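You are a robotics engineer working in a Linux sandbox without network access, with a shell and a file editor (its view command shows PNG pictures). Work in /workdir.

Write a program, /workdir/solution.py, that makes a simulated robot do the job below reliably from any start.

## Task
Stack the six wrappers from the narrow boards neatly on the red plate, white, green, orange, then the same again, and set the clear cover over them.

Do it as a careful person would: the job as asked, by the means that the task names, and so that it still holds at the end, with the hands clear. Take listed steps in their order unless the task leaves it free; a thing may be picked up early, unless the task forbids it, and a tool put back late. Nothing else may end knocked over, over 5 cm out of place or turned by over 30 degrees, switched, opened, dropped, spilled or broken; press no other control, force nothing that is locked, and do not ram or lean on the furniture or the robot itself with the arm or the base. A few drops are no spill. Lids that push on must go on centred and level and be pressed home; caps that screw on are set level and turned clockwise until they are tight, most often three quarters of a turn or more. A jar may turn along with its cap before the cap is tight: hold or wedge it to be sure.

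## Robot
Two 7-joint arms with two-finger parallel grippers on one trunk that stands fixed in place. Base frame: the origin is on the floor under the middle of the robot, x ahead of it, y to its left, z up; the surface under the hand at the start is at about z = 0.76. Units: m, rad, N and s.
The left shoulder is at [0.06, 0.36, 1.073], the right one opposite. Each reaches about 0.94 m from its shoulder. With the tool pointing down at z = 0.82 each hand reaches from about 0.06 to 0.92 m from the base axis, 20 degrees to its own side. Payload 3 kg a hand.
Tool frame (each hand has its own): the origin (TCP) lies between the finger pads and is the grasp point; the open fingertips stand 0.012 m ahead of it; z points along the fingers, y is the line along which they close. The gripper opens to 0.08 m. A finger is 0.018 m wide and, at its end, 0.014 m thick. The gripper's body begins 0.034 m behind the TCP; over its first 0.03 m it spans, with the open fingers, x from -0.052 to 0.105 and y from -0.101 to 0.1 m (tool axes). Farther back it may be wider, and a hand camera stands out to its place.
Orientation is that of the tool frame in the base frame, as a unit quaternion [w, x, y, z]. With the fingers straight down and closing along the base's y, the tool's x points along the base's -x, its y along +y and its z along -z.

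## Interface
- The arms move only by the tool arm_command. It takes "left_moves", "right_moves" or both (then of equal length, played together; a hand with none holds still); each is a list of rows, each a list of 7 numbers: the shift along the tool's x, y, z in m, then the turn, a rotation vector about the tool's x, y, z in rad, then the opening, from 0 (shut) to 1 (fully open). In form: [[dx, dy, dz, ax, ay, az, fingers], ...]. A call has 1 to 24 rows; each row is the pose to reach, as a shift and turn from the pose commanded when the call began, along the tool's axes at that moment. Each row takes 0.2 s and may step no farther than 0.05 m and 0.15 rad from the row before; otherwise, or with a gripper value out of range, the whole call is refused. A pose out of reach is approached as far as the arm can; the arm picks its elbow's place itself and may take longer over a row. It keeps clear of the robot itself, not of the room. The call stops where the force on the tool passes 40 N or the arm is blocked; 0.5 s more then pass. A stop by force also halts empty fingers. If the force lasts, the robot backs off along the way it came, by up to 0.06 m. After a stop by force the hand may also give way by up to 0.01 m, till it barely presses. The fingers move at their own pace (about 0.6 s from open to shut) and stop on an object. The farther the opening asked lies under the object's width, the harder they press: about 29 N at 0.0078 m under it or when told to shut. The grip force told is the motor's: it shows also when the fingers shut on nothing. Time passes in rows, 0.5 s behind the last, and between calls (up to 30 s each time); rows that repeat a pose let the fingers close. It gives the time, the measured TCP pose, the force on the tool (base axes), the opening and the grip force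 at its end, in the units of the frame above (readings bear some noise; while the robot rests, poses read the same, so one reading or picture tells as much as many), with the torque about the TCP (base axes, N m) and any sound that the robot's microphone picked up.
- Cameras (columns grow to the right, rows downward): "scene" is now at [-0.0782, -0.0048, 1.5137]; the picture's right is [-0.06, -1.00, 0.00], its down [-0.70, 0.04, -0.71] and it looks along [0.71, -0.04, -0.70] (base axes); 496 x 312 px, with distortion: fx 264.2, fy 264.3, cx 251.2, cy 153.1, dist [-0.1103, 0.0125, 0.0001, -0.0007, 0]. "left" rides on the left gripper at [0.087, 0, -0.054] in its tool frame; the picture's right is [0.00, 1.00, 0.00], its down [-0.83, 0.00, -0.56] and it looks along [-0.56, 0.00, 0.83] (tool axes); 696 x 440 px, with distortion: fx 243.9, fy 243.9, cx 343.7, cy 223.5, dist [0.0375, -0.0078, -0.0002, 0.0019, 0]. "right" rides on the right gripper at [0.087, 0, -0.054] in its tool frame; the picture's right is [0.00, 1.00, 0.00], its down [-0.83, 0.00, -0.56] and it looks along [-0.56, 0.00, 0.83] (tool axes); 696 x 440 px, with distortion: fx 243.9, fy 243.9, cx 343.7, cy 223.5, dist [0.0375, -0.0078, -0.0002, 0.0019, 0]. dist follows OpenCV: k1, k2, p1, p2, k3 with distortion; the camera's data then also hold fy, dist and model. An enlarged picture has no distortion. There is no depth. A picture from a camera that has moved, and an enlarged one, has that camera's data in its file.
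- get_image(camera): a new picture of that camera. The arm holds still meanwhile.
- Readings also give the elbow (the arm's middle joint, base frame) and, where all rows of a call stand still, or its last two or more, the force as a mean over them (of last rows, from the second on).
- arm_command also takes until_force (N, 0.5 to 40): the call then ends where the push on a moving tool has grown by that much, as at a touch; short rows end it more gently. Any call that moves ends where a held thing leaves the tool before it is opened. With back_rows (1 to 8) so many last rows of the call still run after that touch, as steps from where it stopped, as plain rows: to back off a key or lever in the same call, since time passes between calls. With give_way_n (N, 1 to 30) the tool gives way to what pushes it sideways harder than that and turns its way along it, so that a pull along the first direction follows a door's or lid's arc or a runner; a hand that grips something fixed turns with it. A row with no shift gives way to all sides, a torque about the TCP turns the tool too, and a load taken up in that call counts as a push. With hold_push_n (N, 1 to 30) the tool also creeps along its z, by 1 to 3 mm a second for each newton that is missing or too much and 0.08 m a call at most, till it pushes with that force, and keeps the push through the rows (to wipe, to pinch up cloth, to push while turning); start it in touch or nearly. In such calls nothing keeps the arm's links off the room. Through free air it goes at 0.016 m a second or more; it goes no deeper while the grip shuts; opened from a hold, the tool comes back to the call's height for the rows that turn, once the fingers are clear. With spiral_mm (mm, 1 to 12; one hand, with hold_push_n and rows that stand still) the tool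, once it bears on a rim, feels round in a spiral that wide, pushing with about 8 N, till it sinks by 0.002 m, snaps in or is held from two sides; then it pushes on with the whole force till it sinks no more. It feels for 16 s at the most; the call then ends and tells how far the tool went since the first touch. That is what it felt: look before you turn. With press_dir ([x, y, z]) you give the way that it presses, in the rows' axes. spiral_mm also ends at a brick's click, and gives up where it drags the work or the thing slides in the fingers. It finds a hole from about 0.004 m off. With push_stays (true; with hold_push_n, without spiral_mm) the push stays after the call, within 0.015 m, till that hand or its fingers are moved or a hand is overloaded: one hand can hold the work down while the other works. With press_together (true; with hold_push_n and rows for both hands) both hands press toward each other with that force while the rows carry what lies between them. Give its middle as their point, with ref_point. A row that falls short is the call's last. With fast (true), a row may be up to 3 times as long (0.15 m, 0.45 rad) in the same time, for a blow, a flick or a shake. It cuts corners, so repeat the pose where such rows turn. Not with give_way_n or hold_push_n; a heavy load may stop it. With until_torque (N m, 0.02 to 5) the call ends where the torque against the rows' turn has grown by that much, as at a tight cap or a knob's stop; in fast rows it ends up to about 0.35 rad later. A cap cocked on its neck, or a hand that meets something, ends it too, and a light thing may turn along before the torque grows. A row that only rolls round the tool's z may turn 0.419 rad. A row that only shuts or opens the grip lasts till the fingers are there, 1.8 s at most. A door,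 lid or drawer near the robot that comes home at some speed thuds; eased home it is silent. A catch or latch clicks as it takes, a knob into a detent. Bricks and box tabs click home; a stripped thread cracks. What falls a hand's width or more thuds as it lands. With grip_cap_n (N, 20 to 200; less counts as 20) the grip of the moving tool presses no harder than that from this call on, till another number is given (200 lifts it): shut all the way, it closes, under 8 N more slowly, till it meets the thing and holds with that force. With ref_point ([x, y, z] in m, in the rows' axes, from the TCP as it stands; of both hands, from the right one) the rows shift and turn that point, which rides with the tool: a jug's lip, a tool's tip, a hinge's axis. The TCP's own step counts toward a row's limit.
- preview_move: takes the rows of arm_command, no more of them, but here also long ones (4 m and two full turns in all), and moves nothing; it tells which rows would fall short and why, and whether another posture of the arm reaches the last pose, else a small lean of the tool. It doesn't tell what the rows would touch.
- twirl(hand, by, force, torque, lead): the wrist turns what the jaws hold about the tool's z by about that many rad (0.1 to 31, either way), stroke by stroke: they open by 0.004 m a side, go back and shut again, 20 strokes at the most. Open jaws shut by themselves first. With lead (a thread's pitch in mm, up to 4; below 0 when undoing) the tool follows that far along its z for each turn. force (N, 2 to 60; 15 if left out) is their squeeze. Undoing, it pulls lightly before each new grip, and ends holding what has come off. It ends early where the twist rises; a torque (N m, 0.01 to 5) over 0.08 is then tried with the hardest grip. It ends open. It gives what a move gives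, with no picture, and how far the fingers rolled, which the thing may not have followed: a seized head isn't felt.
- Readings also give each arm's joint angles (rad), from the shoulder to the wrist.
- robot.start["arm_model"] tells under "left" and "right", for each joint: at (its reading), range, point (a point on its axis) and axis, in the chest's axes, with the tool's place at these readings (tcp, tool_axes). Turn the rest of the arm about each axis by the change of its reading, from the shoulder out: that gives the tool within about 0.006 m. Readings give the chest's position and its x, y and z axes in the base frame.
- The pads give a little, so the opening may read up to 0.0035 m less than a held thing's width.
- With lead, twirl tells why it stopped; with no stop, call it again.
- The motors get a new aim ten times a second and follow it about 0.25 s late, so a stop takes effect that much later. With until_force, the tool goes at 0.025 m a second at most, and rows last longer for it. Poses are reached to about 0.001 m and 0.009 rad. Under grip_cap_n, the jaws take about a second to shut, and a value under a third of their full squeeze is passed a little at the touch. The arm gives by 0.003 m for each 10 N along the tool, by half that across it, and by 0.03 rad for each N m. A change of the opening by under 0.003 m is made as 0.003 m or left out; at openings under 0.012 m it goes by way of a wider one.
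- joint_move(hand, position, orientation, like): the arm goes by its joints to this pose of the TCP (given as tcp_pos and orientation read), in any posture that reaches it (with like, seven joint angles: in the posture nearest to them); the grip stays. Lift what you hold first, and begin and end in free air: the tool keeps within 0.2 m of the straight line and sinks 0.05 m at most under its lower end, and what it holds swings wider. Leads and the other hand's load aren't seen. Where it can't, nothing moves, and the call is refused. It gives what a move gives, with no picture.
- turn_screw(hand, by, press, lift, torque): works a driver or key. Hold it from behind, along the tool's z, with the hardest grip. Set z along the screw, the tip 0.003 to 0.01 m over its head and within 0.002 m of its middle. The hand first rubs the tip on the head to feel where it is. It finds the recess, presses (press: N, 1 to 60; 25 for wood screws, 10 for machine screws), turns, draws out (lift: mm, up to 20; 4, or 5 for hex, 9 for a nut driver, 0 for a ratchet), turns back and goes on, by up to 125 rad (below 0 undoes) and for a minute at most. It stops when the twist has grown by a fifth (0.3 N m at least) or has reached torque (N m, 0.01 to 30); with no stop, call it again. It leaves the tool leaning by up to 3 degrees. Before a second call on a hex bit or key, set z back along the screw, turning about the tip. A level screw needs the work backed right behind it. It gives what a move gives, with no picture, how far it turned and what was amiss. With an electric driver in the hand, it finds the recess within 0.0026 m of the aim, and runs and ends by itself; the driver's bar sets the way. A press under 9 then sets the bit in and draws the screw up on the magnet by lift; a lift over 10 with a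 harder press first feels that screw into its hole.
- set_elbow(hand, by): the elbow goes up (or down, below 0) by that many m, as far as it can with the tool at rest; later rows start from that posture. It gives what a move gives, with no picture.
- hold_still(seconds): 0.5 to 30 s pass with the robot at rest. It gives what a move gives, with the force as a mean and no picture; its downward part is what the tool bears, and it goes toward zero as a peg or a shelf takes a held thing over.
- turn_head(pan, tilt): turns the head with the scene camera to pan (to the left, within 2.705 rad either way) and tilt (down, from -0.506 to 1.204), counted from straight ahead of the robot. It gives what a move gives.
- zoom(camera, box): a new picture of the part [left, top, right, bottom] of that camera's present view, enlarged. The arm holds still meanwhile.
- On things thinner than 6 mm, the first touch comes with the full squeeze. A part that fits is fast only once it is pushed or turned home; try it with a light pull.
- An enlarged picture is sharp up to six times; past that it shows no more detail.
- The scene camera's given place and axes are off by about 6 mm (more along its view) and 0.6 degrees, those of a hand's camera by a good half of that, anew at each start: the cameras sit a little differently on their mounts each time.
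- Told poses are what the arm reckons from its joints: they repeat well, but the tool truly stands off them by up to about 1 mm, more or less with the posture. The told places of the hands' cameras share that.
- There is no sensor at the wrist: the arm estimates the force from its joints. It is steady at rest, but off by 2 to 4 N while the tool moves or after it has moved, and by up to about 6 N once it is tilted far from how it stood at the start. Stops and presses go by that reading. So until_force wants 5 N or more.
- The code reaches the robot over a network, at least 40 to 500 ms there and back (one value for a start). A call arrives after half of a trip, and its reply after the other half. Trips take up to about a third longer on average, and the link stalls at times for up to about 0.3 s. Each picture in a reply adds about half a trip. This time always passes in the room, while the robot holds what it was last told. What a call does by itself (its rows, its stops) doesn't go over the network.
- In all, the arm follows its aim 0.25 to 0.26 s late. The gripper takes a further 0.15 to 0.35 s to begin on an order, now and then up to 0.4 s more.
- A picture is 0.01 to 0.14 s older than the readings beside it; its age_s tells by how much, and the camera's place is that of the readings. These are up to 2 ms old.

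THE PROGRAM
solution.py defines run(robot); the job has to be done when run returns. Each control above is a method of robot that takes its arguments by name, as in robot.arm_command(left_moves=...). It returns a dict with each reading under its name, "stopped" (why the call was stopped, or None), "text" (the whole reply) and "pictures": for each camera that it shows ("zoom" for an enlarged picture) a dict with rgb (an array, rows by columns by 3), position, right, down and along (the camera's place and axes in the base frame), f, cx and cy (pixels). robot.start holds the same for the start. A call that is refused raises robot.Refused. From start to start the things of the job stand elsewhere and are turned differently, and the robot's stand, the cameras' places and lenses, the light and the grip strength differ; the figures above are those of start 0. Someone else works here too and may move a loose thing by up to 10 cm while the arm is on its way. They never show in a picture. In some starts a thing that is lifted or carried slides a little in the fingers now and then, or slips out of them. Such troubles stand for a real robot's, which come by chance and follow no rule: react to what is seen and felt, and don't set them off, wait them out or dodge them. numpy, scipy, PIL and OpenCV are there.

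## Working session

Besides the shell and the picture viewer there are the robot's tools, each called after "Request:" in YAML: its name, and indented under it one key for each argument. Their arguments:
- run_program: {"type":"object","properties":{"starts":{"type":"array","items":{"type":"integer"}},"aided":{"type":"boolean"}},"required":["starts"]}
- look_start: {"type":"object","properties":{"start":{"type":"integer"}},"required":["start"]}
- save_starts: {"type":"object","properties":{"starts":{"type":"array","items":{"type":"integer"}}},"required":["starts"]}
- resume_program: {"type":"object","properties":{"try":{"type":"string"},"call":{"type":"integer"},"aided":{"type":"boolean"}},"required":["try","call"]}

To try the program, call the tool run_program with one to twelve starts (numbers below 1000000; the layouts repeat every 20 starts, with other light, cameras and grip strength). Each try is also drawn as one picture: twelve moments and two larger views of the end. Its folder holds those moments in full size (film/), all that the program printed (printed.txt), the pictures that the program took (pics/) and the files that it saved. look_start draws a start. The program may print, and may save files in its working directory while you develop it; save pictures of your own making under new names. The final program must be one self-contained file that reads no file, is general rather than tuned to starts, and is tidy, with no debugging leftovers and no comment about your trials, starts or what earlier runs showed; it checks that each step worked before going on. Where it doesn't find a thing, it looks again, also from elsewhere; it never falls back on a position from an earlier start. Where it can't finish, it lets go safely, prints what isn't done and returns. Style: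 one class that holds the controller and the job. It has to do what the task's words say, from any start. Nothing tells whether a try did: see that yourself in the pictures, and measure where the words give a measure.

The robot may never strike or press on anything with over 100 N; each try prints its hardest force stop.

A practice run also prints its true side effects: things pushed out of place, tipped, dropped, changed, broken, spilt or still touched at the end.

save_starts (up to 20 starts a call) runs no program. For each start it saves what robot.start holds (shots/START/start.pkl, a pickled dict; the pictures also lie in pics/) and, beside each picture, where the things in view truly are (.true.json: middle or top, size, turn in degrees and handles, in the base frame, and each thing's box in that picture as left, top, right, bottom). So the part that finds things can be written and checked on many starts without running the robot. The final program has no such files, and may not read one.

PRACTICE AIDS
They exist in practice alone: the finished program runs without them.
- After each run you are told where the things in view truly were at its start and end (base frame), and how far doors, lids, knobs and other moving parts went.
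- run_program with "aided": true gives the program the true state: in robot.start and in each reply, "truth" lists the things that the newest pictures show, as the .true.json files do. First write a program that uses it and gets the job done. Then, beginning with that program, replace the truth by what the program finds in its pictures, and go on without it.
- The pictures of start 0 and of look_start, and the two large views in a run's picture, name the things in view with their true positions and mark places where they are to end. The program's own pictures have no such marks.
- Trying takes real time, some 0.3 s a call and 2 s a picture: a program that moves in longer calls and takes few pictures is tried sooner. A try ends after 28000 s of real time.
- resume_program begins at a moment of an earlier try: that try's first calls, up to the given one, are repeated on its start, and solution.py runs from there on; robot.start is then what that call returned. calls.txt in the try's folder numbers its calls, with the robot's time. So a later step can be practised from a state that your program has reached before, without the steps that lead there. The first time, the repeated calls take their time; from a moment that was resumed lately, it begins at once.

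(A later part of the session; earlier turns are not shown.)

View /tmp/m.png

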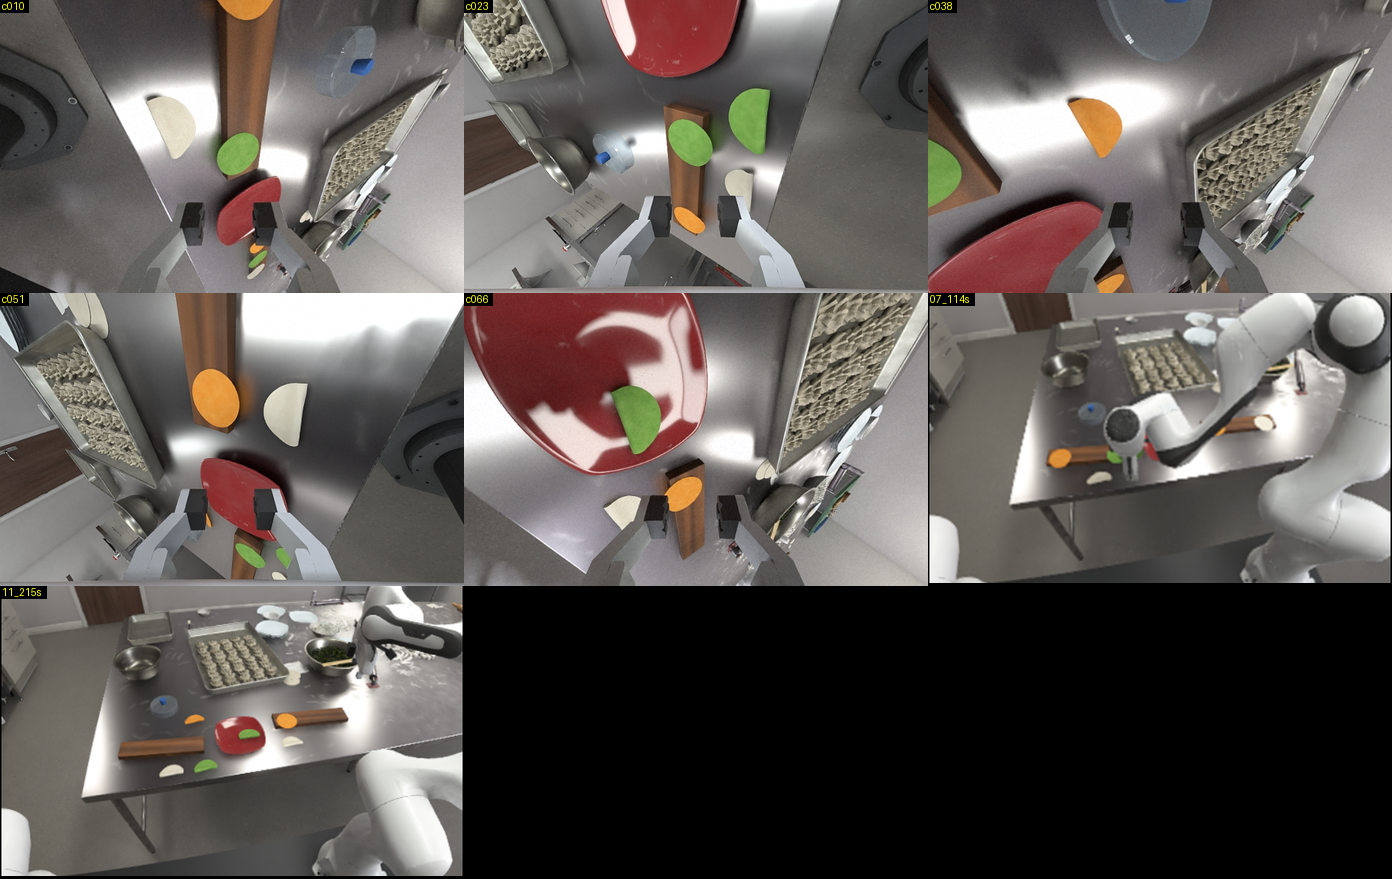

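```bash
cd /workdir && ls && wc -l main.py && sed -n 1,400p main.py
```

```text
__pycache__
dev
main.py
pics
runs
shots
solution.py
start0
758 main.py
"""Stack six dough wrappers on the red plate and set the clear cover over them.

A wrapper is taken by the edge that overhangs its board, carried hanging, and
rolled down onto the stack from its far edge. Wrappers cling to each other and
keep a crease, so they are never dragged on the stack or pinched from above.

An arm's pose is [x, y, z, yaw, lean_x, lean_y, opening]: the TCP, the turn
about the vertical, the way and angle by which the fingers lean from straight
down, and the gap between them.
"""
from types import SimpleNamespace

import cv2
import numpy as np
from scipy.optimize import least_squares
from scipy.spatial.transform import Rotation

ORDER = ("white", "green", "orange") * 2

# The things, in metres.
TABLE = 0.76
BOARD_TOP, BOARD_WIDTH = TABLE + 0.02, 0.07
PLATE_FLOOR, PLATE_RIM, PLATE_RADIUS = TABLE + 0.008, TABLE + 0.019, 0.101
WRAPPER_RADIUS, WRAPPER_THICKNESS = 0.04, 0.0014
COVER_RADIUS, KNOB_RADIUS, KNOB_TOP = 0.057, 0.012, TABLE + 0.056
COVER_RISE = 0.009  # how much higher the cover stands on the plate than on the table

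# The robot.
UP = np.array([0.0, 0.0, 1.0])
SIDE = {"left": 1, "right": -1}
SHOULDER = {hand: np.array([0.06, 0.36 * side, 1.073]) for hand, side in SIDE.items()}
CAMERA = np.array([0.087, 0.0, -0.054])
FULL_OPENING, FINGERTIP = 0.08, 0.012
ARM_SPAN = 0.712  # from shoulder to wrist, the elbow not quite straight

# The way of working.
GRIP_LEAN, GRIP_OPENING = np.radians(32), 0.03
KNOB_LEANS, KNOB_OPENING = np.radians([32, 44]), 0.06  # more lean reaches farther, less is easier close by
CARRY_HEIGHT, SWING_HEIGHT = TABLE + 0.135, TABLE + 0.22
# Joint angles for reaching straight ahead: the elbow outward; close by, the wrist away from the shoulder.
FAR_POSTURE = np.array([-1.0, 0.9, 1.1, 2.1, -1.3, 0.9, 0.9])
NEAR_POSTURE = np.array([-1.7, 0.6, 1.4, 2.7, -2.3, 0.3, 1.5])
# Fingertip while a wrapper is rolled down: behind its far edge, above its bed, lean in degrees.
ROLL = ((0.0005, 0.077, 32), (0.008, 0.069, 32), (0.0205, 0.060, 32), (0.0335, 0.051, 31),
        (0.045, 0.041, 29), (0.054, 0.030, 27), (0.061, 0.021, 24), (0.066, 0.012, 22))
SETTLING = 0.001  # how far a wrapper's far edge creeps on as it flattens


class WrapperJob:
    """Controls both arms and does the job; a step that cannot be done raises RuntimeError."""

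    def __init__(self, robot):
        self.robot = robot
        self.reading = robot.start
        self.pose = {hand: np.r_[np.zeros(6), robot.start[hand + "_finger_gap"]] for hand in SIDE}
        self.pose = {hand: self.measured(hand) for hand in SIDE}
        self.mount = {camera: np.zeros(6) for camera in (*SIDE, "scene")}
        self.wrappers, self.emptied, self.failed_grips = [], [], []
        self.plate = self.knob = self.taken = None
        self.stacked, self.off_centre, self.knob_lean = 0, np.zeros(3), KNOB_LEANS[0]

    # ------------------------------------------------------------------ geometry

    @staticmethod
    def unit(angle):
        return np.stack([np.cos(angle), np.sin(angle), np.zeros_like(angle)], -1)

    @staticmethod
    def at(point, height):
        return np.array([point[0], point[1], height])

    @staticmethod
    def apart(a, b):
        return np.hypot(a[0] - b[0], a[1] - b[1])

    @staticmethod
    def bearing(hand, point):
        return np.arctan2(point[1] - SHOULDER[hand][1], point[0] - SHOULDER[hand][0])

    @staticmethod
    def axes(pose):
        turn = Rotation.from_rotvec([pose[5], -pose[4], 0]) * Rotation.from_rotvec(pose[3] * UP)
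        return turn.as_matrix() @ np.diag([-1.0, 1.0, -1.0])

    @staticmethod
    def shifted(pose, shift=0.0, opening=None):
        return np.r_[pose[:3] + shift, pose[3:6], pose[6] if opening is None else opening]

    def raised(self, pose, height):
        return self.shifted(pose, max(height - pose[2], 0) * UP)

    def leaning(self, point, heading, turn, lean, opening, anchor=(0, 0, 0)):
        """The pose that leans towards heading and has its anchor (tool axes) at the point."""
        pose = np.r_[point, heading + turn, lean * self.unit(heading)[:2], opening]
        return self.shifted(pose, -self.axes(pose) @ anchor)

    def edge_pose(self, hand, tip, heading, lean, opening):
        """One finger above the other, the inner tip of the lower one at tip."""
        anchor = (0, -SIDE[hand] * opening / 2, FINGERTIP)
        return self.leaning(tip, heading, -SIDE[hand] * np.pi / 2, lean, opening, anchor)

    def knob_pose(self, hand, point, opening, anchor=(0, 0, 0.003)):
        """Fingers side by side, the camera on top; by default the middle of the pads at the point."""
        heading = self.bearing(hand, point)
        return self.leaning(point, heading, -SIDE[hand] * np.pi, self.knob_lean, opening, anchor)

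    def stretch(self, hand, pose):
        """The distance from shoulder to wrist that the pose needs."""
        along = self.axes(pose)[:, 2]
        span = pose[:3] - 0.207 * along - SHOULDER[hand]
        return np.hypot(span @ along, np.linalg.norm(np.cross(span, along)) - 0.088)

    # -------------------------------------------------------------------- motion

    def measured(self, hand):
        """The measured pose, with the commanded opening."""
        turn = Rotation.from_quat(np.roll(self.reading[hand + "_orientation"], -1)).as_matrix()
        along = turn[:, 2]
        lean = along[:2] / np.sinc(np.arccos(min(1.0, -along[2])) / np.pi)
        camera_side = Rotation.from_rotvec([-lean[1], lean[0], 0]).apply(turn[:, 0])
        yaw, known = np.arctan2(-camera_side[1], -camera_side[0]), self.pose[hand]
        yaw += 2 * np.pi * np.round((known[3] - yaw) / (2 * np.pi))
        return np.r_[self.reading[hand + "_tcp_pos"], yaw, lean, known[6]]

    def gap(self, hand):
        return self.reading[hand + "_finger_gap"]

    def arrived(self, hand):
        error = self.measured(hand) - self.pose[hand]
        close = np.linalg.norm(error[:3]) < 0.004 and np.linalg.norm(error[3:6]) < 0.03
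        return close and not self.reading["stopped"]

    def rows(self, hand, poses):
        start = self.pose[hand]
        back = self.axes(start).T
        return [[*(back @ (pose[:3] - start[:3])).tolist(),
                 *Rotation.from_matrix(back @ self.axes(pose)).as_rotvec().tolist(),
                 float(np.clip(pose[6] / FULL_OPENING, 0, 1))] for pose in poses]

    def move(self, hand, *way, step=0.04, ease=False, **options):
        """Go through the poses; tells whether the last one was reached."""
        poses, last = [], self.pose[hand]
        for pose in way:
            change = pose - last
            turn = abs(change[3]) + np.hypot(*change[4:6])
            count = max(np.linalg.norm(change[:3]) / step, turn / 0.13, 1)
            share = np.linspace(0, 1, int(np.ceil(count * (1.5 if ease else 1))) + 1)[1:]
            poses += [last + change * s for s in (share ** 2 * (3 - 2 * share) if ease else share)]
            last = pose
        for first in range(0, len(poses), 24):
            part = poses[first:first + 24]
            options[hand + "_moves"] = self.rows(hand, part)
            self.reading = self.robot.arm_command(**options)
            self.pose[hand] = part[-1]
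            if not self.arrived(hand):
                self.pose[hand] = self.measured(hand)
                return False
        return True

    def set_fingers(self, hand, opening):
        self.move(hand, *[self.shifted(self.pose[hand], opening=opening)] * 4)

    def swing(self, hand, goal, posture):
        """Go by the joints, to end in the posture nearest to the given one."""
        bearing = self.bearing(hand, goal)
        like = posture + SIDE[hand] * np.array([-bearing, 0, 0, 0, 0, 0, goal[3] - bearing])
        orientation = np.roll(Rotation.from_matrix(self.axes(goal)).as_quat(), 1)
        try:
            self.reading = self.robot.joint_move(hand=hand, position=goal[:3].tolist(),
                                                 orientation=orientation.tolist(), like=like.tolist())
        except self.robot.Refused as why:
            self.debug("refused", None, why)
            return
        self.pose[hand] = self.shifted(goal, opening=self.pose[hand][6])
        if not self.arrived(hand):
            self.pose[hand] = self.measured(hand)

    def travel(self, hand, goal, cramped=False):
        """Bring an empty hand to a pose in free air, rising first and sinking last; tells whether it got there."""
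        too_near = max(0.54 - self.apart(goal, SHOULDER[hand]), 0) * self.unit(self.bearing(hand, goal))
        for attempt in range(2):
            if attempt or self.apart(self.pose[hand], goal) > 0.15:
                self.move(hand, self.raised(self.pose[hand], SWING_HEIGHT))
                self.swing(hand, self.raised(self.shifted(goal, too_near), SWING_HEIGHT), FAR_POSTURE)
            if too_near.any() and bool(attempt) != cramped:
                self.swing(hand, self.raised(goal, CARRY_HEIGHT), NEAR_POSTURE)
            height = max(self.pose[hand][2], goal[2], TABLE + 0.11)
            if self.move(hand, self.raised(self.pose[hand], height), self.raised(goal, height), goal, goal):
                return True
        return False

    def park(self, hand):
        place = np.array([0.58, 0.58 * SIDE[hand], 1.02])
        goal = self.leaning(place, 0.0, -SIDE[hand] * 1.2, 0.0, FULL_OPENING)
        if np.linalg.norm(self.pose[hand] - goal) > 0.02 and not self.travel(hand, goal):
            raise RuntimeError(f"the {hand} arm does not get out of the way")

    def make_room_for(self, hand):
        self.park("left" if hand == "right" else "right")

    # -------------------------------------------------------------------- vision

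    def look(self, camera):
        picture = self.robot.get_image(camera=camera)["pictures"][camera]
        return self.view_of(picture, camera)

    def view_of(self, picture, camera):
        """A picture with its colour cast taken out, the fingers blanked and the camera's true place."""
        rgb = cv2.GaussianBlur(picture["rgb"].astype(np.float32) + 4, (0, 0), 0.6)
        level = rgb.mean(2)
        tint = rgb / level[..., None]
        grey = (np.ptp(tint, axis=2) < 0.3) & (level > 40) & (level < 200)
        if grey.any():
            rgb /= np.median(tint[grey], 0)
        frame = np.stack([picture["right"], picture["down"], picture["along"]], 1)
        mount = self.mount[camera]
        view = SimpleNamespace(picture=picture, rgb=rgb, origin=picture["position"] + frame @ mount[:3],
                               frame=frame @ Rotation.from_rotvec(mount[3:]).as_matrix())
        if camera in SIDE:
            pose, hidden = self.measured(camera), np.zeros(level.shape, np.uint8)
            sections = ((0.015, -0.003, 0.017), (-0.008, -0.003, 0.019), (-0.04, 0.008, 0.036))
            for side in (1, -1):
                rings = [[(x, side * (self.gap(camera) / 2 + y), z) for x in (-0.013, 0.013) for y in span]
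                         for z, *span in sections]
                for corners in (rings[0] + rings[1], rings[1] + rings[2]):
                    pixels = self.project(view, pose[:3] + np.array(corners) @ self.axes(pose).T)
                    cv2.fillConvexPoly(hidden, cv2.convexHull(pixels.astype(np.int32)), 1)
            rgb[hidden > 0] = np.nan
        return view

    @staticmethod
    def project(view, points):
        picture, local = view.picture, (points - view.origin) @ view.frame
        k1, k2, p1, p2, k3 = picture["dist"]
        x, y = (local[..., axis] / np.maximum(local[..., 2], 1e-3) for axis in (0, 1))
        r2 = x * x + y * y
        gain = 1 + r2 * (k1 + r2 * (k2 + r2 * k3))
        column = picture["cx"] + picture["f"] * (x * gain + 2 * p1 * x * y + p2 * (r2 + 2 * x * x))
        row = picture["cy"] + picture["fy"] * (y * gain + 2 * p2 * x * y + p1 * (r2 + 2 * y * y))
        return np.where((r2 < 5)[..., None], np.stack([column, row], -1), -9).astype(np.float32)

    def colours(self, view, points):
        """Log ratios red/green and green/blue, and the brightness, at the points; NaN where unseen."""
        rgb = cv2.remap(view.rgb, self.project(view, points), None, cv2.INTER_LINEAR,
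                        borderValue=(np.nan,) * 3)
        return np.stack([np.log(rgb[..., 0] / rgb[..., 1]), np.log(rgb[..., 1] / rgb[..., 2]),
                         rgb.max(-1)], -1)

    @staticmethod
    def likeness(colours, name):
        """Above zero where the colour is the named one, below zero where it is not."""
        red, yellow, bright = np.moveaxis(colours, -1, 0)
        return np.min({
            "white": (0.17 - np.hypot(red - 0.01, yellow - 0.04), (bright - 70) / 400),
            "green": (-red - 0.12, yellow - 0.3),
            "orange": (yellow - 0.46, red - 0.05, 0.7 - red),
            "yellowish": (yellow - 0.15,),
            "brown": (red - 0.13, 0.55 - red, yellow - 0.1, 0.46 - yellow),
            "red": (red - yellow - 0.5, 0.35 - yellow),
            "blue": (-red - yellow - 0.5, (bright - 40) / 100),
        }[name], 0)

    def top_view(self, view, centre, half, cell=0.002):
        """A level grid of points round the centre, and their colours."""
        ticks = np.arange(-half, half, cell)
        points = centre + np.stack(np.broadcast_arrays(ticks[:, None], ticks, 0.0), -1)
        return points, self.colours(view, points)

    def spots(self, view, name, centre, half, inner, outer, least):
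        """Places, best first, that have the colour between the inner radii and lack it between the outer."""
        cell = 0.002 if half < 0.3 else 0.003
        points, colours = self.top_view(view, centre, half + outer[1], cell)
        votes = np.nan_to_num(np.sign(self.likeness(colours, name))).astype(np.float32)
        reach = int(outer[1] / cell)
        radius = cell * np.hypot(*np.mgrid[-reach:reach + 1, -reach:reach + 1])
        rings = [(radius >= low) & (radius <= high) for low, high in (inner, outer)]
        score = cv2.filter2D(votes, -1, (rings[0] / rings[0].sum() - rings[1] / rings[1].sum()) / 2)
        sight = view.origin - points
        score[np.linalg.norm(sight, axis=-1) > 3 * sight[..., 2]] = 0  # too flat a view to place things
        found = []
        while score.max() > least and len(found) < 12:
            found.append(points[np.unravel_index(score.argmax(), score.shape)])
            score[np.linalg.norm(points - found[-1], axis=-1) < outer[1]] = 0
        return found

    def outline(self, view, centre, radii, margin, angles=np.radians(np.arange(0, 360, 4))):
        """Where rays about the centre first leave the region with a margin above zero; and the colours beyond."""
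        rays = self.unit(angles)
        colours = self.colours(view, centre + radii[:, None] * rays[:, None])
        values = margin(colours)
        entered = np.maximum.accumulate(values > 0, axis=1)
        first = (entered & ~(values > 0)).argmax(1)
        beyond = colours[np.arange(len(rays)), np.minimum(first + 6, len(radii) - 1)]
        keep = np.flatnonzero((first > 0) & np.isfinite(beyond[:, 0]))
        last_in, first_out = values[keep, first[keep] - 1], values[keep, first[keep]]
        reach = radii[first[keep]] + (radii[1] - radii[0]) * first_out / (last_in - first_out)
        good = np.isfinite(reach)
        return (centre + reach[:, None] * rays[keep])[good], beyond[keep][good]

    @staticmethod
    def fit_round(points, centre, radius, least, slack=0.01, squarish=False):
        """The circle or rounded square near the given one that at least so many points lie on, or None."""
        def misfit(x):
            dx, dy = (points[:, :2] - x[:2]).T
            angle = 4 * np.arctan2(dy, dx)
            bulge = x[3] * np.cos(angle) + x[4] * np.sin(angle) if squarish else 0
            return np.r_[np.hypot(dx, dy) - x[2] - bulge, (x[2] - radius) * 0.001 / slack]

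        if len(points) < least:
            return None
        x = np.r_[centre[:2], radius, np.zeros(2 * squarish)]
        tolerance = 0.003 if squarish else 0.0015
        for scale in (3 * tolerance, tolerance / 2):
            x = least_squares(misfit, x, loss="cauchy", f_scale=scale, x_scale=0.001).x
        support = np.sum(abs(misfit(x)[:-1]) < tolerance)
        if support < least or abs(x[2] / radius - 1) > 0.25:
            return None
        return SimpleNamespace(centre=np.r_[x[:2], centre[2]], radius=x[2], support=support)

    def wrapper_outline(self, view, colour, centre, **where):
        radii = np.arange(0.015, 0.062, 0.0005)
        return self.outline(view, centre, radii, lambda seen: self.likeness(seen, colour), **where)

    def find_wrappers(self, view, colour, near, half):
        """The wrappers of that colour that lie on a board, with the way into the board and their overhang."""
        found, near = [], self.at(near, BOARD_TOP + WRAPPER_THICKNESS / 2)
        for spot in self.spots(view, colour, near, half, (0, 0.034), (0.046, 0.054), 0.4):
            points, beyond = self.wrapper_outline(view, colour, spot)
            wrapper = self.fit_round(points[self.likeness(beyond, "brown") > 0], spot, WRAPPER_RADIUS, 28)
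            if wrapper is None or abs(wrapper.radius - WRAPPER_RADIUS) > 0.005:
                continue
            points, colours = self.top_view(view, wrapper.centre, 0.16)
            wood = points[self.likeness(colours, "brown") > 0] - wrapper.centre
            headings = np.radians(np.arange(-70, 71))
            offsets = np.arange(0.015, 0.08, 0.001)
            depths = np.sort(self.unit(headings) @ wood.T, axis=1)
            counts = np.array([np.searchsorted(depth, offsets) for depth in depths])
            far_edge = 2 * counts[:, 4:-4] - counts[:, :-8] - counts[:, 8:]
            heading, offset = np.unravel_index(far_edge.argmax(), far_edge.shape)
            wrapper.colour, wrapper.heading = colour, headings[heading]
            wrapper.overhang = wrapper.radius + offsets[offset + 4] - BOARD_WIDTH
            found.append(wrapper)
        return found

    def find_plate(self, view, near, half):
        """The middle of the plate, from its rim; the expected place is tried last, for a plate half hidden."""
        near, radii = self.at(near, PLATE_RIM), np.arange(0.14, 0.07, -0.0005)
        for centre in self.spots(view, "red", near, half, (0.06, 0.09), (0.112, 0.13), 0.3) + [near]:
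            for _ in range(2):
                points, _ = self.outline(view, centre, radii, lambda seen: -self.likeness(seen, "red"))
                plate = self.fit_round(points, centre, PLATE_RADIUS, 25, slack=0.001, squarish=True)
                if plate is None:
                    break
                centre = plate.centre
            else:
                return centre
        return None

    def find_stack(self, view, near):
        """The middle of the stack; the full one is told by its top's hue, which also shows through the cover."""
        centre = self.at(near, PLATE_FLOOR + self.stacked * WRAPPER_THICKNESS / 2)
        name, sign = ("yellowish", 1) if self.stacked == len(ORDER) else ("red", -1)
        points, _ = self.outline(view, centre, np.arange(0.015, 0.07, 0.0005),
                                 lambda seen: sign * self.likeness(seen, name))
        stack = self.fit_round(points, centre, WRAPPER_RADIUS + 0.001, 35)
        return stack and stack.centre

    def find_knob(self, view, near, half):
        found = self.spots(view, "blue", self.at(near, KNOB_TOP - 0.008), half, (0, 0.008), (0.028, 0.036), 0.5)
        return self.at(found[0], KNOB_TOP) if found else None

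    def measure_knob(self, view, near):
        """The middle of the knob's top, seen from straight above; its size tells its height."""
        points, _ = self.outline(view, near, np.arange(0.001, 0.025, 0.0003),
                                 lambda seen: self.likeness(seen, "blue"))
        top = self.fit_round(points, near, KNOB_RADIUS, 45)
        return top and view.origin + (top.centre - view.origin) * KNOB_RADIUS / top.radius

    def vantage_views(self):
        """Views of the work area from ever more places."""
        for hand in SIDE:
            self.park(hand)
        yield from (self.look(camera) for camera in ("scene", *SIDE))
        for ahead, turn in ((0.5, 0.0), (0.65, -1.0), (0.42, -0.5)):
            for hand, across in (("left", 0.15), ("right", -0.2), ("right", -0.5)):
                self.make_room_for(hand)
                place = np.array([ahead, across, 1.05])
                self.travel(hand, self.leaning(place, 0.0, turn * SIDE[hand], 0.0, FULL_OPENING))
                yield self.look(hand)

    def survey(self):
        """Find the plate, the cover and the wrappers that are still to be stacked."""
        middle, wanted = np.array([0.65, -0.2, TABLE]), ORDER[self.stacked:]
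        self.wrappers, plate, knob = [], None, None
        for view in self.vantage_views():
            plate = self.find_plate(view, middle, 0.5) if plate is None else plate
            knob = self.find_knob(view, middle, 0.6) if knob is None else knob
            for colour in set(wanted):
                self.wrappers += [new for new in self.find_wrappers(view, colour, middle, 0.7)
                                  if all(self.apart(new.centre, old.centre) > 0.05 for old in self.wrappers)]
```

```bash
cd /workdir && sed -n 400,800p main.py; cat dev/mk.sh
```

```text
                                  if all(self.apart(new.centre, old.centre) > 0.05 for old in self.wrappers)]
            seen = [wrapper.colour for wrapper in self.wrappers]
            if plate is not None and knob is not None and all(seen.count(c) >= wanted.count(c) for c in wanted):
                break
        if plate is None:
            raise RuntimeError("the red plate is not to be seen")
        self.plate, self.knob = plate, knob

    def sight_plate(self, view):
        """Measure the plate anew; tells whether it is in the view."""
        plate = self.find_plate(view, self.plate, 0.15)
        self.plate = self.plate if plate is None else plate
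        return plate is not None

    def sight_stack(self, view):
        """Measure the plate anew, and where the stack lies on it; tells whether the plate is in the view."""
        if not self.sight_plate(view):
            return False
        stack = self.find_stack(view, self.bed()) if self.stacked else None
        self.off_centre = self.off_centre if stack is None else stack - self.plate
        return True

    def calibrate(self, hand):
        """Find how the hand's camera sits on its mount, from several views of the same wrappers."""
        marks = sorted(self.wrappers, key=lambda wrapper: -SIDE[hand] * wrapper.centre[1])[:3]
        middle = np.mean([mark.centre for mark in marks], 0)
        heading, sights = self.bearing(hand, middle), []
        self.make_room_for(hand)
        # Turn and lean of the hand, and how far the camera stands behind and above the wrappers.
        for turn, lean, behind, above in ((0.3, 0.0, 0.07, 0.16), (-0.7, 0.0, 0.09, 0.26),
                                          (-1.6, 0.5, 0.08, 0.18), (-2.7, 0.5, 0.04, 0.22)):
            turn *= SIDE[hand]
            eye = middle - behind * self.unit(heading + turn) + above * UP
            self.travel(hand, self.leaning(eye, heading, turn, lean, FULL_OPENING, CAMERA))
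            view = self.look(hand)
            for index, mark in enumerate(marks):
                for seen in self.find_wrappers(view, mark.colour, mark.centre, 0.02):
                    sights.append((index, view.origin, view.frame, (seen.centre - view.origin) @ view.frame))

        def misfit(x):
            turn, errors = Rotation.from_rotvec(x[3:6]).as_matrix(), [x[:3] / 0.004, x[3:6] / 0.006]
            for index, origin, frame, ray in sights:
                origin, ray = origin + frame @ x[:3], frame @ turn @ ray
                hit = origin + ray * (middle[2] - origin[2]) / ray[2]
                errors.append((hit[:2] - x[6 + 2 * index:8 + 2 * index]) / 0.0005)
            return np.concatenate(errors)

        start = np.r_[np.zeros(6), np.ravel([mark.centre[:2] for mark in marks])]
        fit = least_squares(misfit, start, loss="soft_l1", f_scale=2.0, x_scale=0.001)
        if len(sights) < 7 or np.percentile(abs(fit.fun[6:]), 85) > 3:
            return False
        self.mount[hand] += fit.x[:6]
        return True

    # ------------------------------------------------------------------ wrappers

    def bed(self):
        """The middle of the surface that the next wrapper is to lie on."""
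        return self.at(self.plate + self.off_centre, PLATE_FLOOR + self.stacked * WRAPPER_THICKNESS)

    def grip_pose(self, hand, wrapper, heading, under, height):
        """The open hand with its lower fingertip so far under the wrapper's edge."""
        tip = wrapper.centre + (under - wrapper.radius) * self.unit(heading)
        return self.edge_pose(hand, self.at(tip, height), heading, GRIP_LEAN, GRIP_OPENING)

    def roll_poses(self, hand, bed, heading):
        return [self.edge_pose(hand, bed + (WRAPPER_RADIUS - behind) * self.unit(heading) + above * UP,
                               heading, np.radians(lean), 0.0) for behind, above, lean in ROLL]

    def plan_grip(self, wrapper):
        """The cost, hand and heading of the best grip: both places in reach, free table under the hand."""
        options, bed = [], self.bed()
        obstacles = [(self.plate, 0.115)] + [(self.knob, COVER_RADIUS)] * (self.knob is not None)
        for hand in SIDE:
            at_plate = self.stretch(hand, self.roll_poses(hand, bed, self.bearing(hand, bed))[0])
            for slant in (0.0, 0.2, -0.2, 0.35, -0.35):
                heading = wrapper.heading + slant
                at_board = self.stretch(hand, self.grip_pose(hand, wrapper, heading, 0.0, BOARD_TOP))
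                room = min(self.apart(wrapper.centre - behind * self.unit(heading), place) - radius
                           for behind in (0.11, 0.15) for place, radius in obstacles)
                failures = sum(other == hand and self.apart(place, wrapper.centre) < 0.02
                               and abs(way - heading) < 0.1 for other, place, way in self.failed_grips)
                cost = (max(at_board, at_plate, 0.62) + 0.05 * abs(slant) + 0.02 * at_board
                        + 3 * max(0.04 - room, 0) + 0.03 * failures)
                options.append((cost, hand, heading))
        return min(options)

    def hover_over(self, colour):
        """Bring the best hand over a wrapper of that colour until it sees it where it expects it."""
        for _ in range(6):
            choices = [wrapper for wrapper in self.wrappers if wrapper.colour == colour]
            if not choices:
                break
            known = min(choices, key=self.plan_grip)
            _, hand, heading = self.plan_grip(known)
            self.make_room_for(hand)
            over = self.grip_pose(hand, known, heading, -0.006, TABLE + 0.11)
            if not self.travel(hand, over, cramped=self.apart(over, SHOULDER[hand]) < 0.45):
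                self.failed_grips.append((hand, known.centre, heading))
                continue
            found = self.find_wrappers(self.look(hand), colour, known.centre, 0.13)
            if not found:
                self.survey()
                continue
            seen = min(found, key=lambda wrapper: self.apart(wrapper.centre, known.centre))
            self.wrappers = [seen if wrapper is known else wrapper for wrapper in self.wrappers]
            _, best, new_heading = self.plan_grip(seen)
            if best == hand and self.apart(seen.centre, known.centre) < 0.02 and abs(new_heading - heading) < 0.25:
                return seen, hand, new_heading
        raise RuntimeError(f"no {colour} wrapper is to be seen and reached on the boards")

    def holds_wrapper(self, hand):
        return self.pose[hand][6] == 0 and 0.0004 < self.gap(hand) < 0.008

    def grip_edge(self, hand, wrapper, heading):
        """Slip a finger under the overhang, raise the edge, pinch it and peel the wrapper off."""
        inward, low = self.unit(heading), BOARD_TOP - 0.0095
        depth = min(0.006, wrapper.overhang - 0.005)
        beside, under = (self.grip_pose(hand, wrapper, heading, way, low) for way in (-0.006, depth))
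        edge_up = self.shifted(under, 0.001 * inward + 0.008 * UP)
        if not (self.move(hand, self.shifted(beside, 0.03 * UP), step=0.025)
                and self.move(hand, beside, beside, under, edge_up, step=0.005, until_force=12)):
            self.move(hand, self.shifted(self.pose[hand], 0.005 * (UP - 2 * inward)))
            return False
        self.move(hand, *[self.shifted(edge_up, -0.004 * share * inward, GRIP_OPENING * (1 - share))
                          for share in (0.25, 0.5, 0.75, 1, 1, 1, 1)])
        if self.holds_wrapper(hand):
            way = ((0.006, 0.025), (0.02, 0.06), (0.025, CARRY_HEIGHT - BOARD_TOP))
            self.move(hand, *[self.shifted(self.pose[hand], on * inward + up * UP) for on, up in way], step=0.015)
        return self.holds_wrapper(hand)

    def take_wrapper(self, colour):
        for _ in range(6):
            self.taken, hand, heading = self.hover_over(colour)
            if self.grip_edge(hand, self.taken, heading):
                self.wrappers = [wrapper for wrapper in self.wrappers if wrapper is not self.taken]
                self.emptied.append(self.taken.centre)
                return hand
            self.failed_grips.append((hand, self.taken.centre, heading))
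            self.set_fingers(hand, GRIP_OPENING)
        raise RuntimeError(f"the {colour} wrapper does not stay in the fingers")

    def find_bed(self, hand):
        """Carry the wrapper over the plate and look for the place to lay it; None if it is lost."""
        for higher in (0.0, 0.0, 0.05, 0.12, 0.2):
            bed = self.bed()
            heading = self.bearing(hand, bed)
            over = self.raised(self.roll_poses(hand, bed, heading)[0], CARRY_HEIGHT + higher)
            self.move(hand, self.shifted(over, -0.02 * self.unit(heading)), ease=True)
            if not self.holds_wrapper(hand):
                return None
            if self.sight_stack(self.look(hand)) and self.apart(self.bed(), bed) < 0.025:
                return self.bed()
        raise RuntimeError("the red plate is not to be seen")

    def lay_wrapper(self, hand):
        """Roll the wrapper down; while it is off the middle, peel it up again and aim anew."""
        aim = np.zeros(3)
        for tolerance in (0.0045, 0.0045, 0.005, 0.006, 0.008, 0.01):
            bed = self.find_bed(hand)
            if bed is None:
                return False
            heading = self.bearing(hand, bed)
            way = self.roll_poses(hand, bed + aim, heading)
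            rolled = self.move(hand, way[0], way[0], step=0.015) and self.move(hand, *way[1:], step=0.008)
            if not self.holds_wrapper(hand):
                return False
            view, top = self.look(hand), bed + WRAPPER_THICKNESS / 2 * UP
            far_side = heading + np.radians(np.arange(-70, 71, 2))
            points, _ = self.wrapper_outline(view, self.taken.colour, top, angles=far_side)
            lying = self.fit_round(points, top, WRAPPER_RADIUS, 20, slack=1e-5)
            plate = self.find_plate(view, self.plate, 0.15)
            self.debug("held", view, lying, bed, heading, aim, plate)
            if rolled and (plate is None or self.apart(plate, self.plate) < 0.012):
                onward = self.unit(heading)
                error = self.at(lying.centre - bed, 0.0) + SETTLING * onward if lying else 0.009 * onward
                if np.linalg.norm(error) < tolerance:
                    self.release_wrapper(hand, heading)
                    return True
                aim = aim - 0.6 * error * bool(lying)
            back = [pose for pose in way[::-1] if pose[2] > self.pose[hand][2] + 0.002]
            self.move(hand, *back, self.shifted(way[0], 0.02 * UP), step=0.008)
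        raise RuntimeError(f"the {self.taken.colour} wrapper does not come to lie on the middle of the stack")

    def release_wrapper(self, hand, heading):
        """Open and draw the lower finger out from under the edge."""
        pose, onward = self.shifted(self.pose[hand], opening=0.02), self.unit(heading)
        way = ((0, 0), (0, 0), (0, 0), (-0.004, 0.003), (-0.008, 0.01), (-0.008, 0.04), (0.03, 0.1))
        self.move(hand, *[self.shifted(pose, on * onward + up * UP) for on, up in way])

    def lies_on_stack(self, hand, colour):
        """Whether a wrapper of that colour covers the whole middle of the stack."""
        for _ in range(3):
            view = self.look(hand)
            top = self.bed() + WRAPPER_THICKNESS * UP
            ring = top + np.array([0.026, 0.03])[:, None, None] * self.unit(np.radians(np.arange(0, 360, 4)))
            share = np.mean(self.likeness(self.colours(view, ring), colour) > 0)
            self.debug("laid", view, share, top, colour)
            if share > 0.85:
                return True
            self.sight_plate(view)
            self.move(hand, self.shifted(self.pose[hand], 0.03 * UP))
        return False

    def stack_wrapper(self, colour):
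        hand = self.take_wrapper(colour)
        if not self.lay_wrapper(hand):
            raise RuntimeError(f"the {colour} wrapper slipped out of the fingers")
        if not self.lies_on_stack(hand, colour):
            raise RuntimeError(f"the {colour} wrapper does not lie neatly on the stack")
        self.stacked += 1
        if self.stacked == len(ORDER):
            self.sight_stack(self.look(hand))

    # --------------------------------------------------------------------- cover

    def debug(self, *what):
        pass

    def hover_over_knob(self, hand):
        """Bring the camera straight over the knob and measure it; gives the view, or None if it is not there."""
        for above in (0.17, 0.135, 0.135, 0.135):
            self.travel(hand, self.knob_pose(hand, self.knob + above * UP, KNOB_OPENING, CAMERA))
            view = self.look(hand)
            spot = self.find_knob(view, self.knob, 0.14)
            if spot is None:
                break
            knob = self.measure_knob(view, self.at(spot, self.knob[2]))
            self.debug("knob", view, spot, knob)
            steady = knob is not None and self.apart(knob, self.knob) < 0.006
            self.knob = knob if steady else spot
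            if steady and above < 0.15:
                return view
        return None

    def holds_cover(self, hand):
        return self.pose[hand][6] == 0 and abs(self.gap(hand) - 2 * KNOB_RADIUS) < 0.005

    def plan_cover(self, present):
        """The hand to take the cover; and, where no arm spans the whole way, a free place to pass it on at."""
        def stretch(hand, *places):
            return max(self.stretch(hand, self.knob_pose(hand, self.at(place, KNOB_TOP - 0.008), 0.0))
                       for place in places)

        hands = sorted(SIDE, key=lambda hand: stretch(hand, self.knob, self.bed()) - 0.1 * (hand == present))
        for lean in KNOB_LEANS:
            self.knob_lean = lean
            for hand in hands:
                if stretch(hand, self.knob, self.bed()) < ARM_SPAN:
                    return hand, None
        nearest = min(SIDE, key=lambda hand: stretch(hand, self.knob))
        for distance in np.arange(0.04, 0.2, 0.02):
            for place in self.knob + distance * self.unit(np.radians(np.arange(0, 360, 15))):
                if (all(stretch(hand, place) < ARM_SPAN - 0.02 for hand in SIDE)
                        and self.apart(place, self.plate) > 0.18
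                        and all(self.apart(place, board) > 0.14 for board in self.emptied)):
                    return nearest, self.at(place, KNOB_TOP)
        return nearest, None

    def take_cover(self, hand):
        grip = self.knob_pose(hand, self.knob - 0.008 * UP, KNOB_OPENING)
        if not (self.move(hand, self.shifted(grip, 0.025 * UP), step=0.02)
                and self.move(hand, grip, step=0.005, until_force=12)):
            return False
        self.set_fingers(hand, 0.0)
        if self.holds_cover(hand):
            self.move(hand, self.knob_pose(hand, self.at(self.knob, KNOB_TOP + 0.035), 0.0), step=0.015)
        return self.holds_cover(hand)

    def lower_cover(self, hand, knob):
        """Carry the cover until its knob is over the given place, lower it to a touch and open."""
        seat = self.knob_pose(hand, knob - 0.008 * UP, 0.0)
        self.move(hand, self.shifted(seat, 0.034 * UP), ease=True)
        self.move(hand, self.shifted(seat, 0.02 * UP), step=0.015, until_force=12)
        if self.holds_cover(hand):
            self.move(hand, self.shifted(seat, -0.006 * UP), step=0.003, until_force=6)
        self.set_fingers(hand, KNOB_OPENING)
        self.knob = self.at(self.pose[hand], knob[2])

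    def set_cover(self, hand):
        """Carry the cover over the stack and, once the plate is seen to be there, put it down."""
        for back, higher in ((0.0, 0.0), (0.0, 0.0), (0.08, 0.03), (0.0, 0.0), (0.12, 0.08), (0.0, 0.0)):
            over = self.at(self.bed(), KNOB_TOP + 0.035 + higher) - back * self.unit(self.bearing(hand, self.bed()))
            self.move(hand, self.knob_pose(hand, over, 0.0), ease=True)
            if not self.holds_cover(hand):
                self.knob = self.at(self.pose[hand], KNOB_TOP)
                break
            seen = self.sight_plate(self.look(hand))
            self.debug("cover over", None, self.plate, seen)
            if seen and self.apart(self.bed(), over) < 0.02:
                self.lower_cover(hand, self.at(self.bed(), KNOB_TOP + COVER_RISE))
                break

    def cover_stack(self):
        """Take the cover and set it down, until it is seen to stand over the stack."""
        hand = None
        for _ in range(10):
            if self.knob is None:
                self.survey()
            if self.knob is None:
                raise RuntimeError("the cover is not to be seen")
            hand, _ = self.plan_cover(hand)
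            self.make_room_for(hand)
            view = self.hover_over_knob(hand)
            if view is None or (self.apart(self.knob, self.plate) < 0.06 and not self.sight_stack(view)):
                self.knob = None
                continue
            if self.apart(self.knob, self.bed()) < 0.007:
                return
            best, halfway = self.plan_cover(hand)
            if hand == best and self.take_cover(hand):
                if halfway is None:
                    self.set_cover(hand)
                else:
                    self.lower_cover(hand, halfway)
            self.let_go(hand)
        raise RuntimeError("the cover does not come to stand over the stack")

    # ----------------------------------------------------------------------- job

    def work(self):
        self.survey()
        for hand in SIDE:
            for _ in range(3):
                if not self.wrappers or self.calibrate(hand):
                    break
                self.survey()
        for colour in ORDER:
            self.stack_wrapper(colour)
        self.cover_stack()

    def let_go(self, hand):
        """Put down whatever the hand still holds where it was taken from, and open."""
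        if self.holds_cover(hand):
            self.lower_cover(hand, self.knob)
        elif self.holds_wrapper(hand):
            way = self.roll_poses(hand, self.taken.centre, self.taken.heading)
            self.move(hand, *[self.raised(pose, CARRY_HEIGHT) for pose in (self.pose[hand], way[0])], step=0.015)
            self.move(hand, *way, step=0.008, until_force=12)
            self.release_wrapper(hand, self.taken.heading)
        elif self.pose[hand][6] == 0:
            self.set_fingers(hand, KNOB_OPENING)

    def run(self):
        try:
            self.work()
            print("Done: six wrappers are stacked on the plate under the cover.")
        except (RuntimeError, self.robot.Refused) as trouble:
            print(f"Not done: {trouble}. {self.stacked} of {len(ORDER)} wrappers are stacked.")
        for hand in SIDE:
            try:
                self.let_go(hand)
                self.park(hand)
            except (RuntimeError, self.robot.Refused) as trouble:
                print(f"The {hand} arm is not parked: {trouble}.")


def run(robot):
    WrapperJob(robot).run()
#!/bin/bash
cat /workdir/main.py /workdir/dev/hook.py > /workdir/solution.py && python -m py_compile /workdir/solution.py && echo ok
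```

```bash
cd /workdir && cp main.py dev/main_v3.py && dev/mk.sh && cat dev/hook.py | head -80
```

```text
ok


# ---- dev hook ----
import sys, pickle, time, traceback
np.set_printoptions(precision=1, suppress=True, linewidth=200)
def mm(v):
    return None if v is None else np.round(1000*np.array(v,float),1)
class Proxy:
    def __init__(s, robot):
        s.r=robot; s.start=robot.start; s.Refused=robot.Refused; s.T={}; s.truth=robot.start.get('truth'); s.n=0; s.t=0; s.last=robot.start; s.npic=0
    def watch(s):
        K=s.T
        for t in s.truth:
            n=t['name']; c=np.array(t['centre']); rest={'red plate':[0.77],'narrow board':[0.77],'clear cover':[0.788]}.get(n,[0.78,0.761] if n.split()[0] in ORDER else [])
            if not any(abs(c[2]-z)<0.0015 for z in rest): continue
            L=K.setdefault(n,[]); d=min([np.linalg.norm(c-p) for p in L]+[9])
            if d>0.006:
                if d<0.2: log('MOVED',n,mm(c),'by',mm(d))
                L.append(c)
    def __getattr__(s, name):
        f=getattr(s.r,name)
        def g(**kw):
            r=f(**kw); s.n+=1
            if r.get('truth'): s.truth=r['truth']; s.watch()
            if 'time' in r: s.t=r['time']
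            if 'left_tcp_pos' in r: s.last=r
            if r.get('stopped'): log('   STOP',name,r['stopped'])
            for l in r['text'].split('\n'):
                if any(w in l for w in ('leant','sound','heard','short','slip')) and name!='preview_move': log('   TEXT',l[:200])
            if name=='get_image':
                c=kw['camera']; p=r['pictures'][c]; s.npic=s.n
                pickle.dump(dict(pic={k:v for k,v in p.items() if k!='rgb'},cam=c,truth=r.get('truth'),
                  read={k:v for k,v in s.last.items() if k not in('pictures','truth','text')},
                  state={k:v for k,v in vars(JOB[0]).items() if k not in ('robot','reading')}),open(f'c{s.n:03d}.pkl','wb'))
                cv2.imwrite(f'c{s.n:03d}.png',p['rgb'][:,:,::-1].copy())
            return r
        return g
JOB=[None]
def log(*a):
    P=JOB[0].robot if JOB[0] else None
    print(f'[{P.n:3d} {P.t:5.0f}]' if P else '',*a,flush=True)
class Dev(WrapperJob):
    def true(s,name,near=None):
        T=[t for t in (s.robot.truth or []) if t['name']==name]
        if not T: return None
        return np.array(min(T,key=lambda t:0 if near is None else np.linalg.norm(np.array(t['centre'])-near))['centre'])
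    def err(s,name,p):
        if p is None: return 'none'
        t=s.true(name,p)
        return f'{mm(p)}' if t is None else f'err {mm(p-t)}'
    def move(s,hand,*way,**kw):
        ok=super().move(hand,*way,**kw)
        if not ok: log('   move short',hand,mm(s.pose[hand]-way[-1]),np.round(s.reading[hand+'_joint angles'],2).tolist())
        return ok
    def swing(s,hand,goal,posture):
        t=s.robot.t; super().swing(hand,goal,posture)
        log('   swing',hand[0],np.round(goal[:3],2).tolist(),'%.1fs'%(s.robot.t-t),np.round(s.reading[hand+'_joint angles'],1).tolist())
    def survey(s):
        super().survey()
        log('survey',[(w.colour[0],s.err(w.colour+' wrapper',w.centre)) for w in s.wrappers],'plate',s.err('red plate',s.plate),'knob',s.err('clear cover',s.knob))
    def calibrate(s,hand):
        ok=super().calibrate(hand); log('calib',hand,ok,mm(s.mount[hand])); return ok
    def hover_over(s,colour):
        w,hand,heading=super().hover_over(colour)
        log('hover',colour,hand,s.err(colour+' wrapper',w.centre),'r',mm(w.radius),'over',mm(w.overhang),'head %.0f slant %.2f'%(np.degrees(w.heading),heading-w.heading),'sup',w.support)
        return w,hand,heading
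    def take_wrapper(s,colour):
        r=super().take_wrapper(colour); log('taken gap',mm(s.gap(r))); return r
    def find_bed(s,hand):
        b=super().find_bed(hand); log('bed',mm(b),'plate',s.err('red plate',s.plate),'gap',mm(s.gap(hand))); return b
    def debug(s,tag,view,*a):
        if tag=='held':
            lying,bed,heading,aim,plate=a; e=s.unit(heading)
            log('held','none' if lying is None else 'al %.1f sd %.1f sup %d'%(1000*(lying.centre-bed)@e,1000*(lying.centre-bed)@np.cross(UP,e),lying.support),'aim',mm(aim),'plate',None if plate is None else mm(plate-s.plate))
            s.e=e
        elif tag=='laid':
            share,top,col=a; e=s.e; lying=s.fit_round(s.wrapper_outline(view,col,top)[0],top,0.04,30)
            if share<0.97: log('share',round(share,2))
            log('laid','none' if lying is None else 'al %.1f sd %.1f r %.1f sup %d'%(1000*(lying.centre-top)@e,1000*(lying.centre-top)@np.cross(UP,e),1000*lying.radius,lying.support))
            if s.robot.truth:
```

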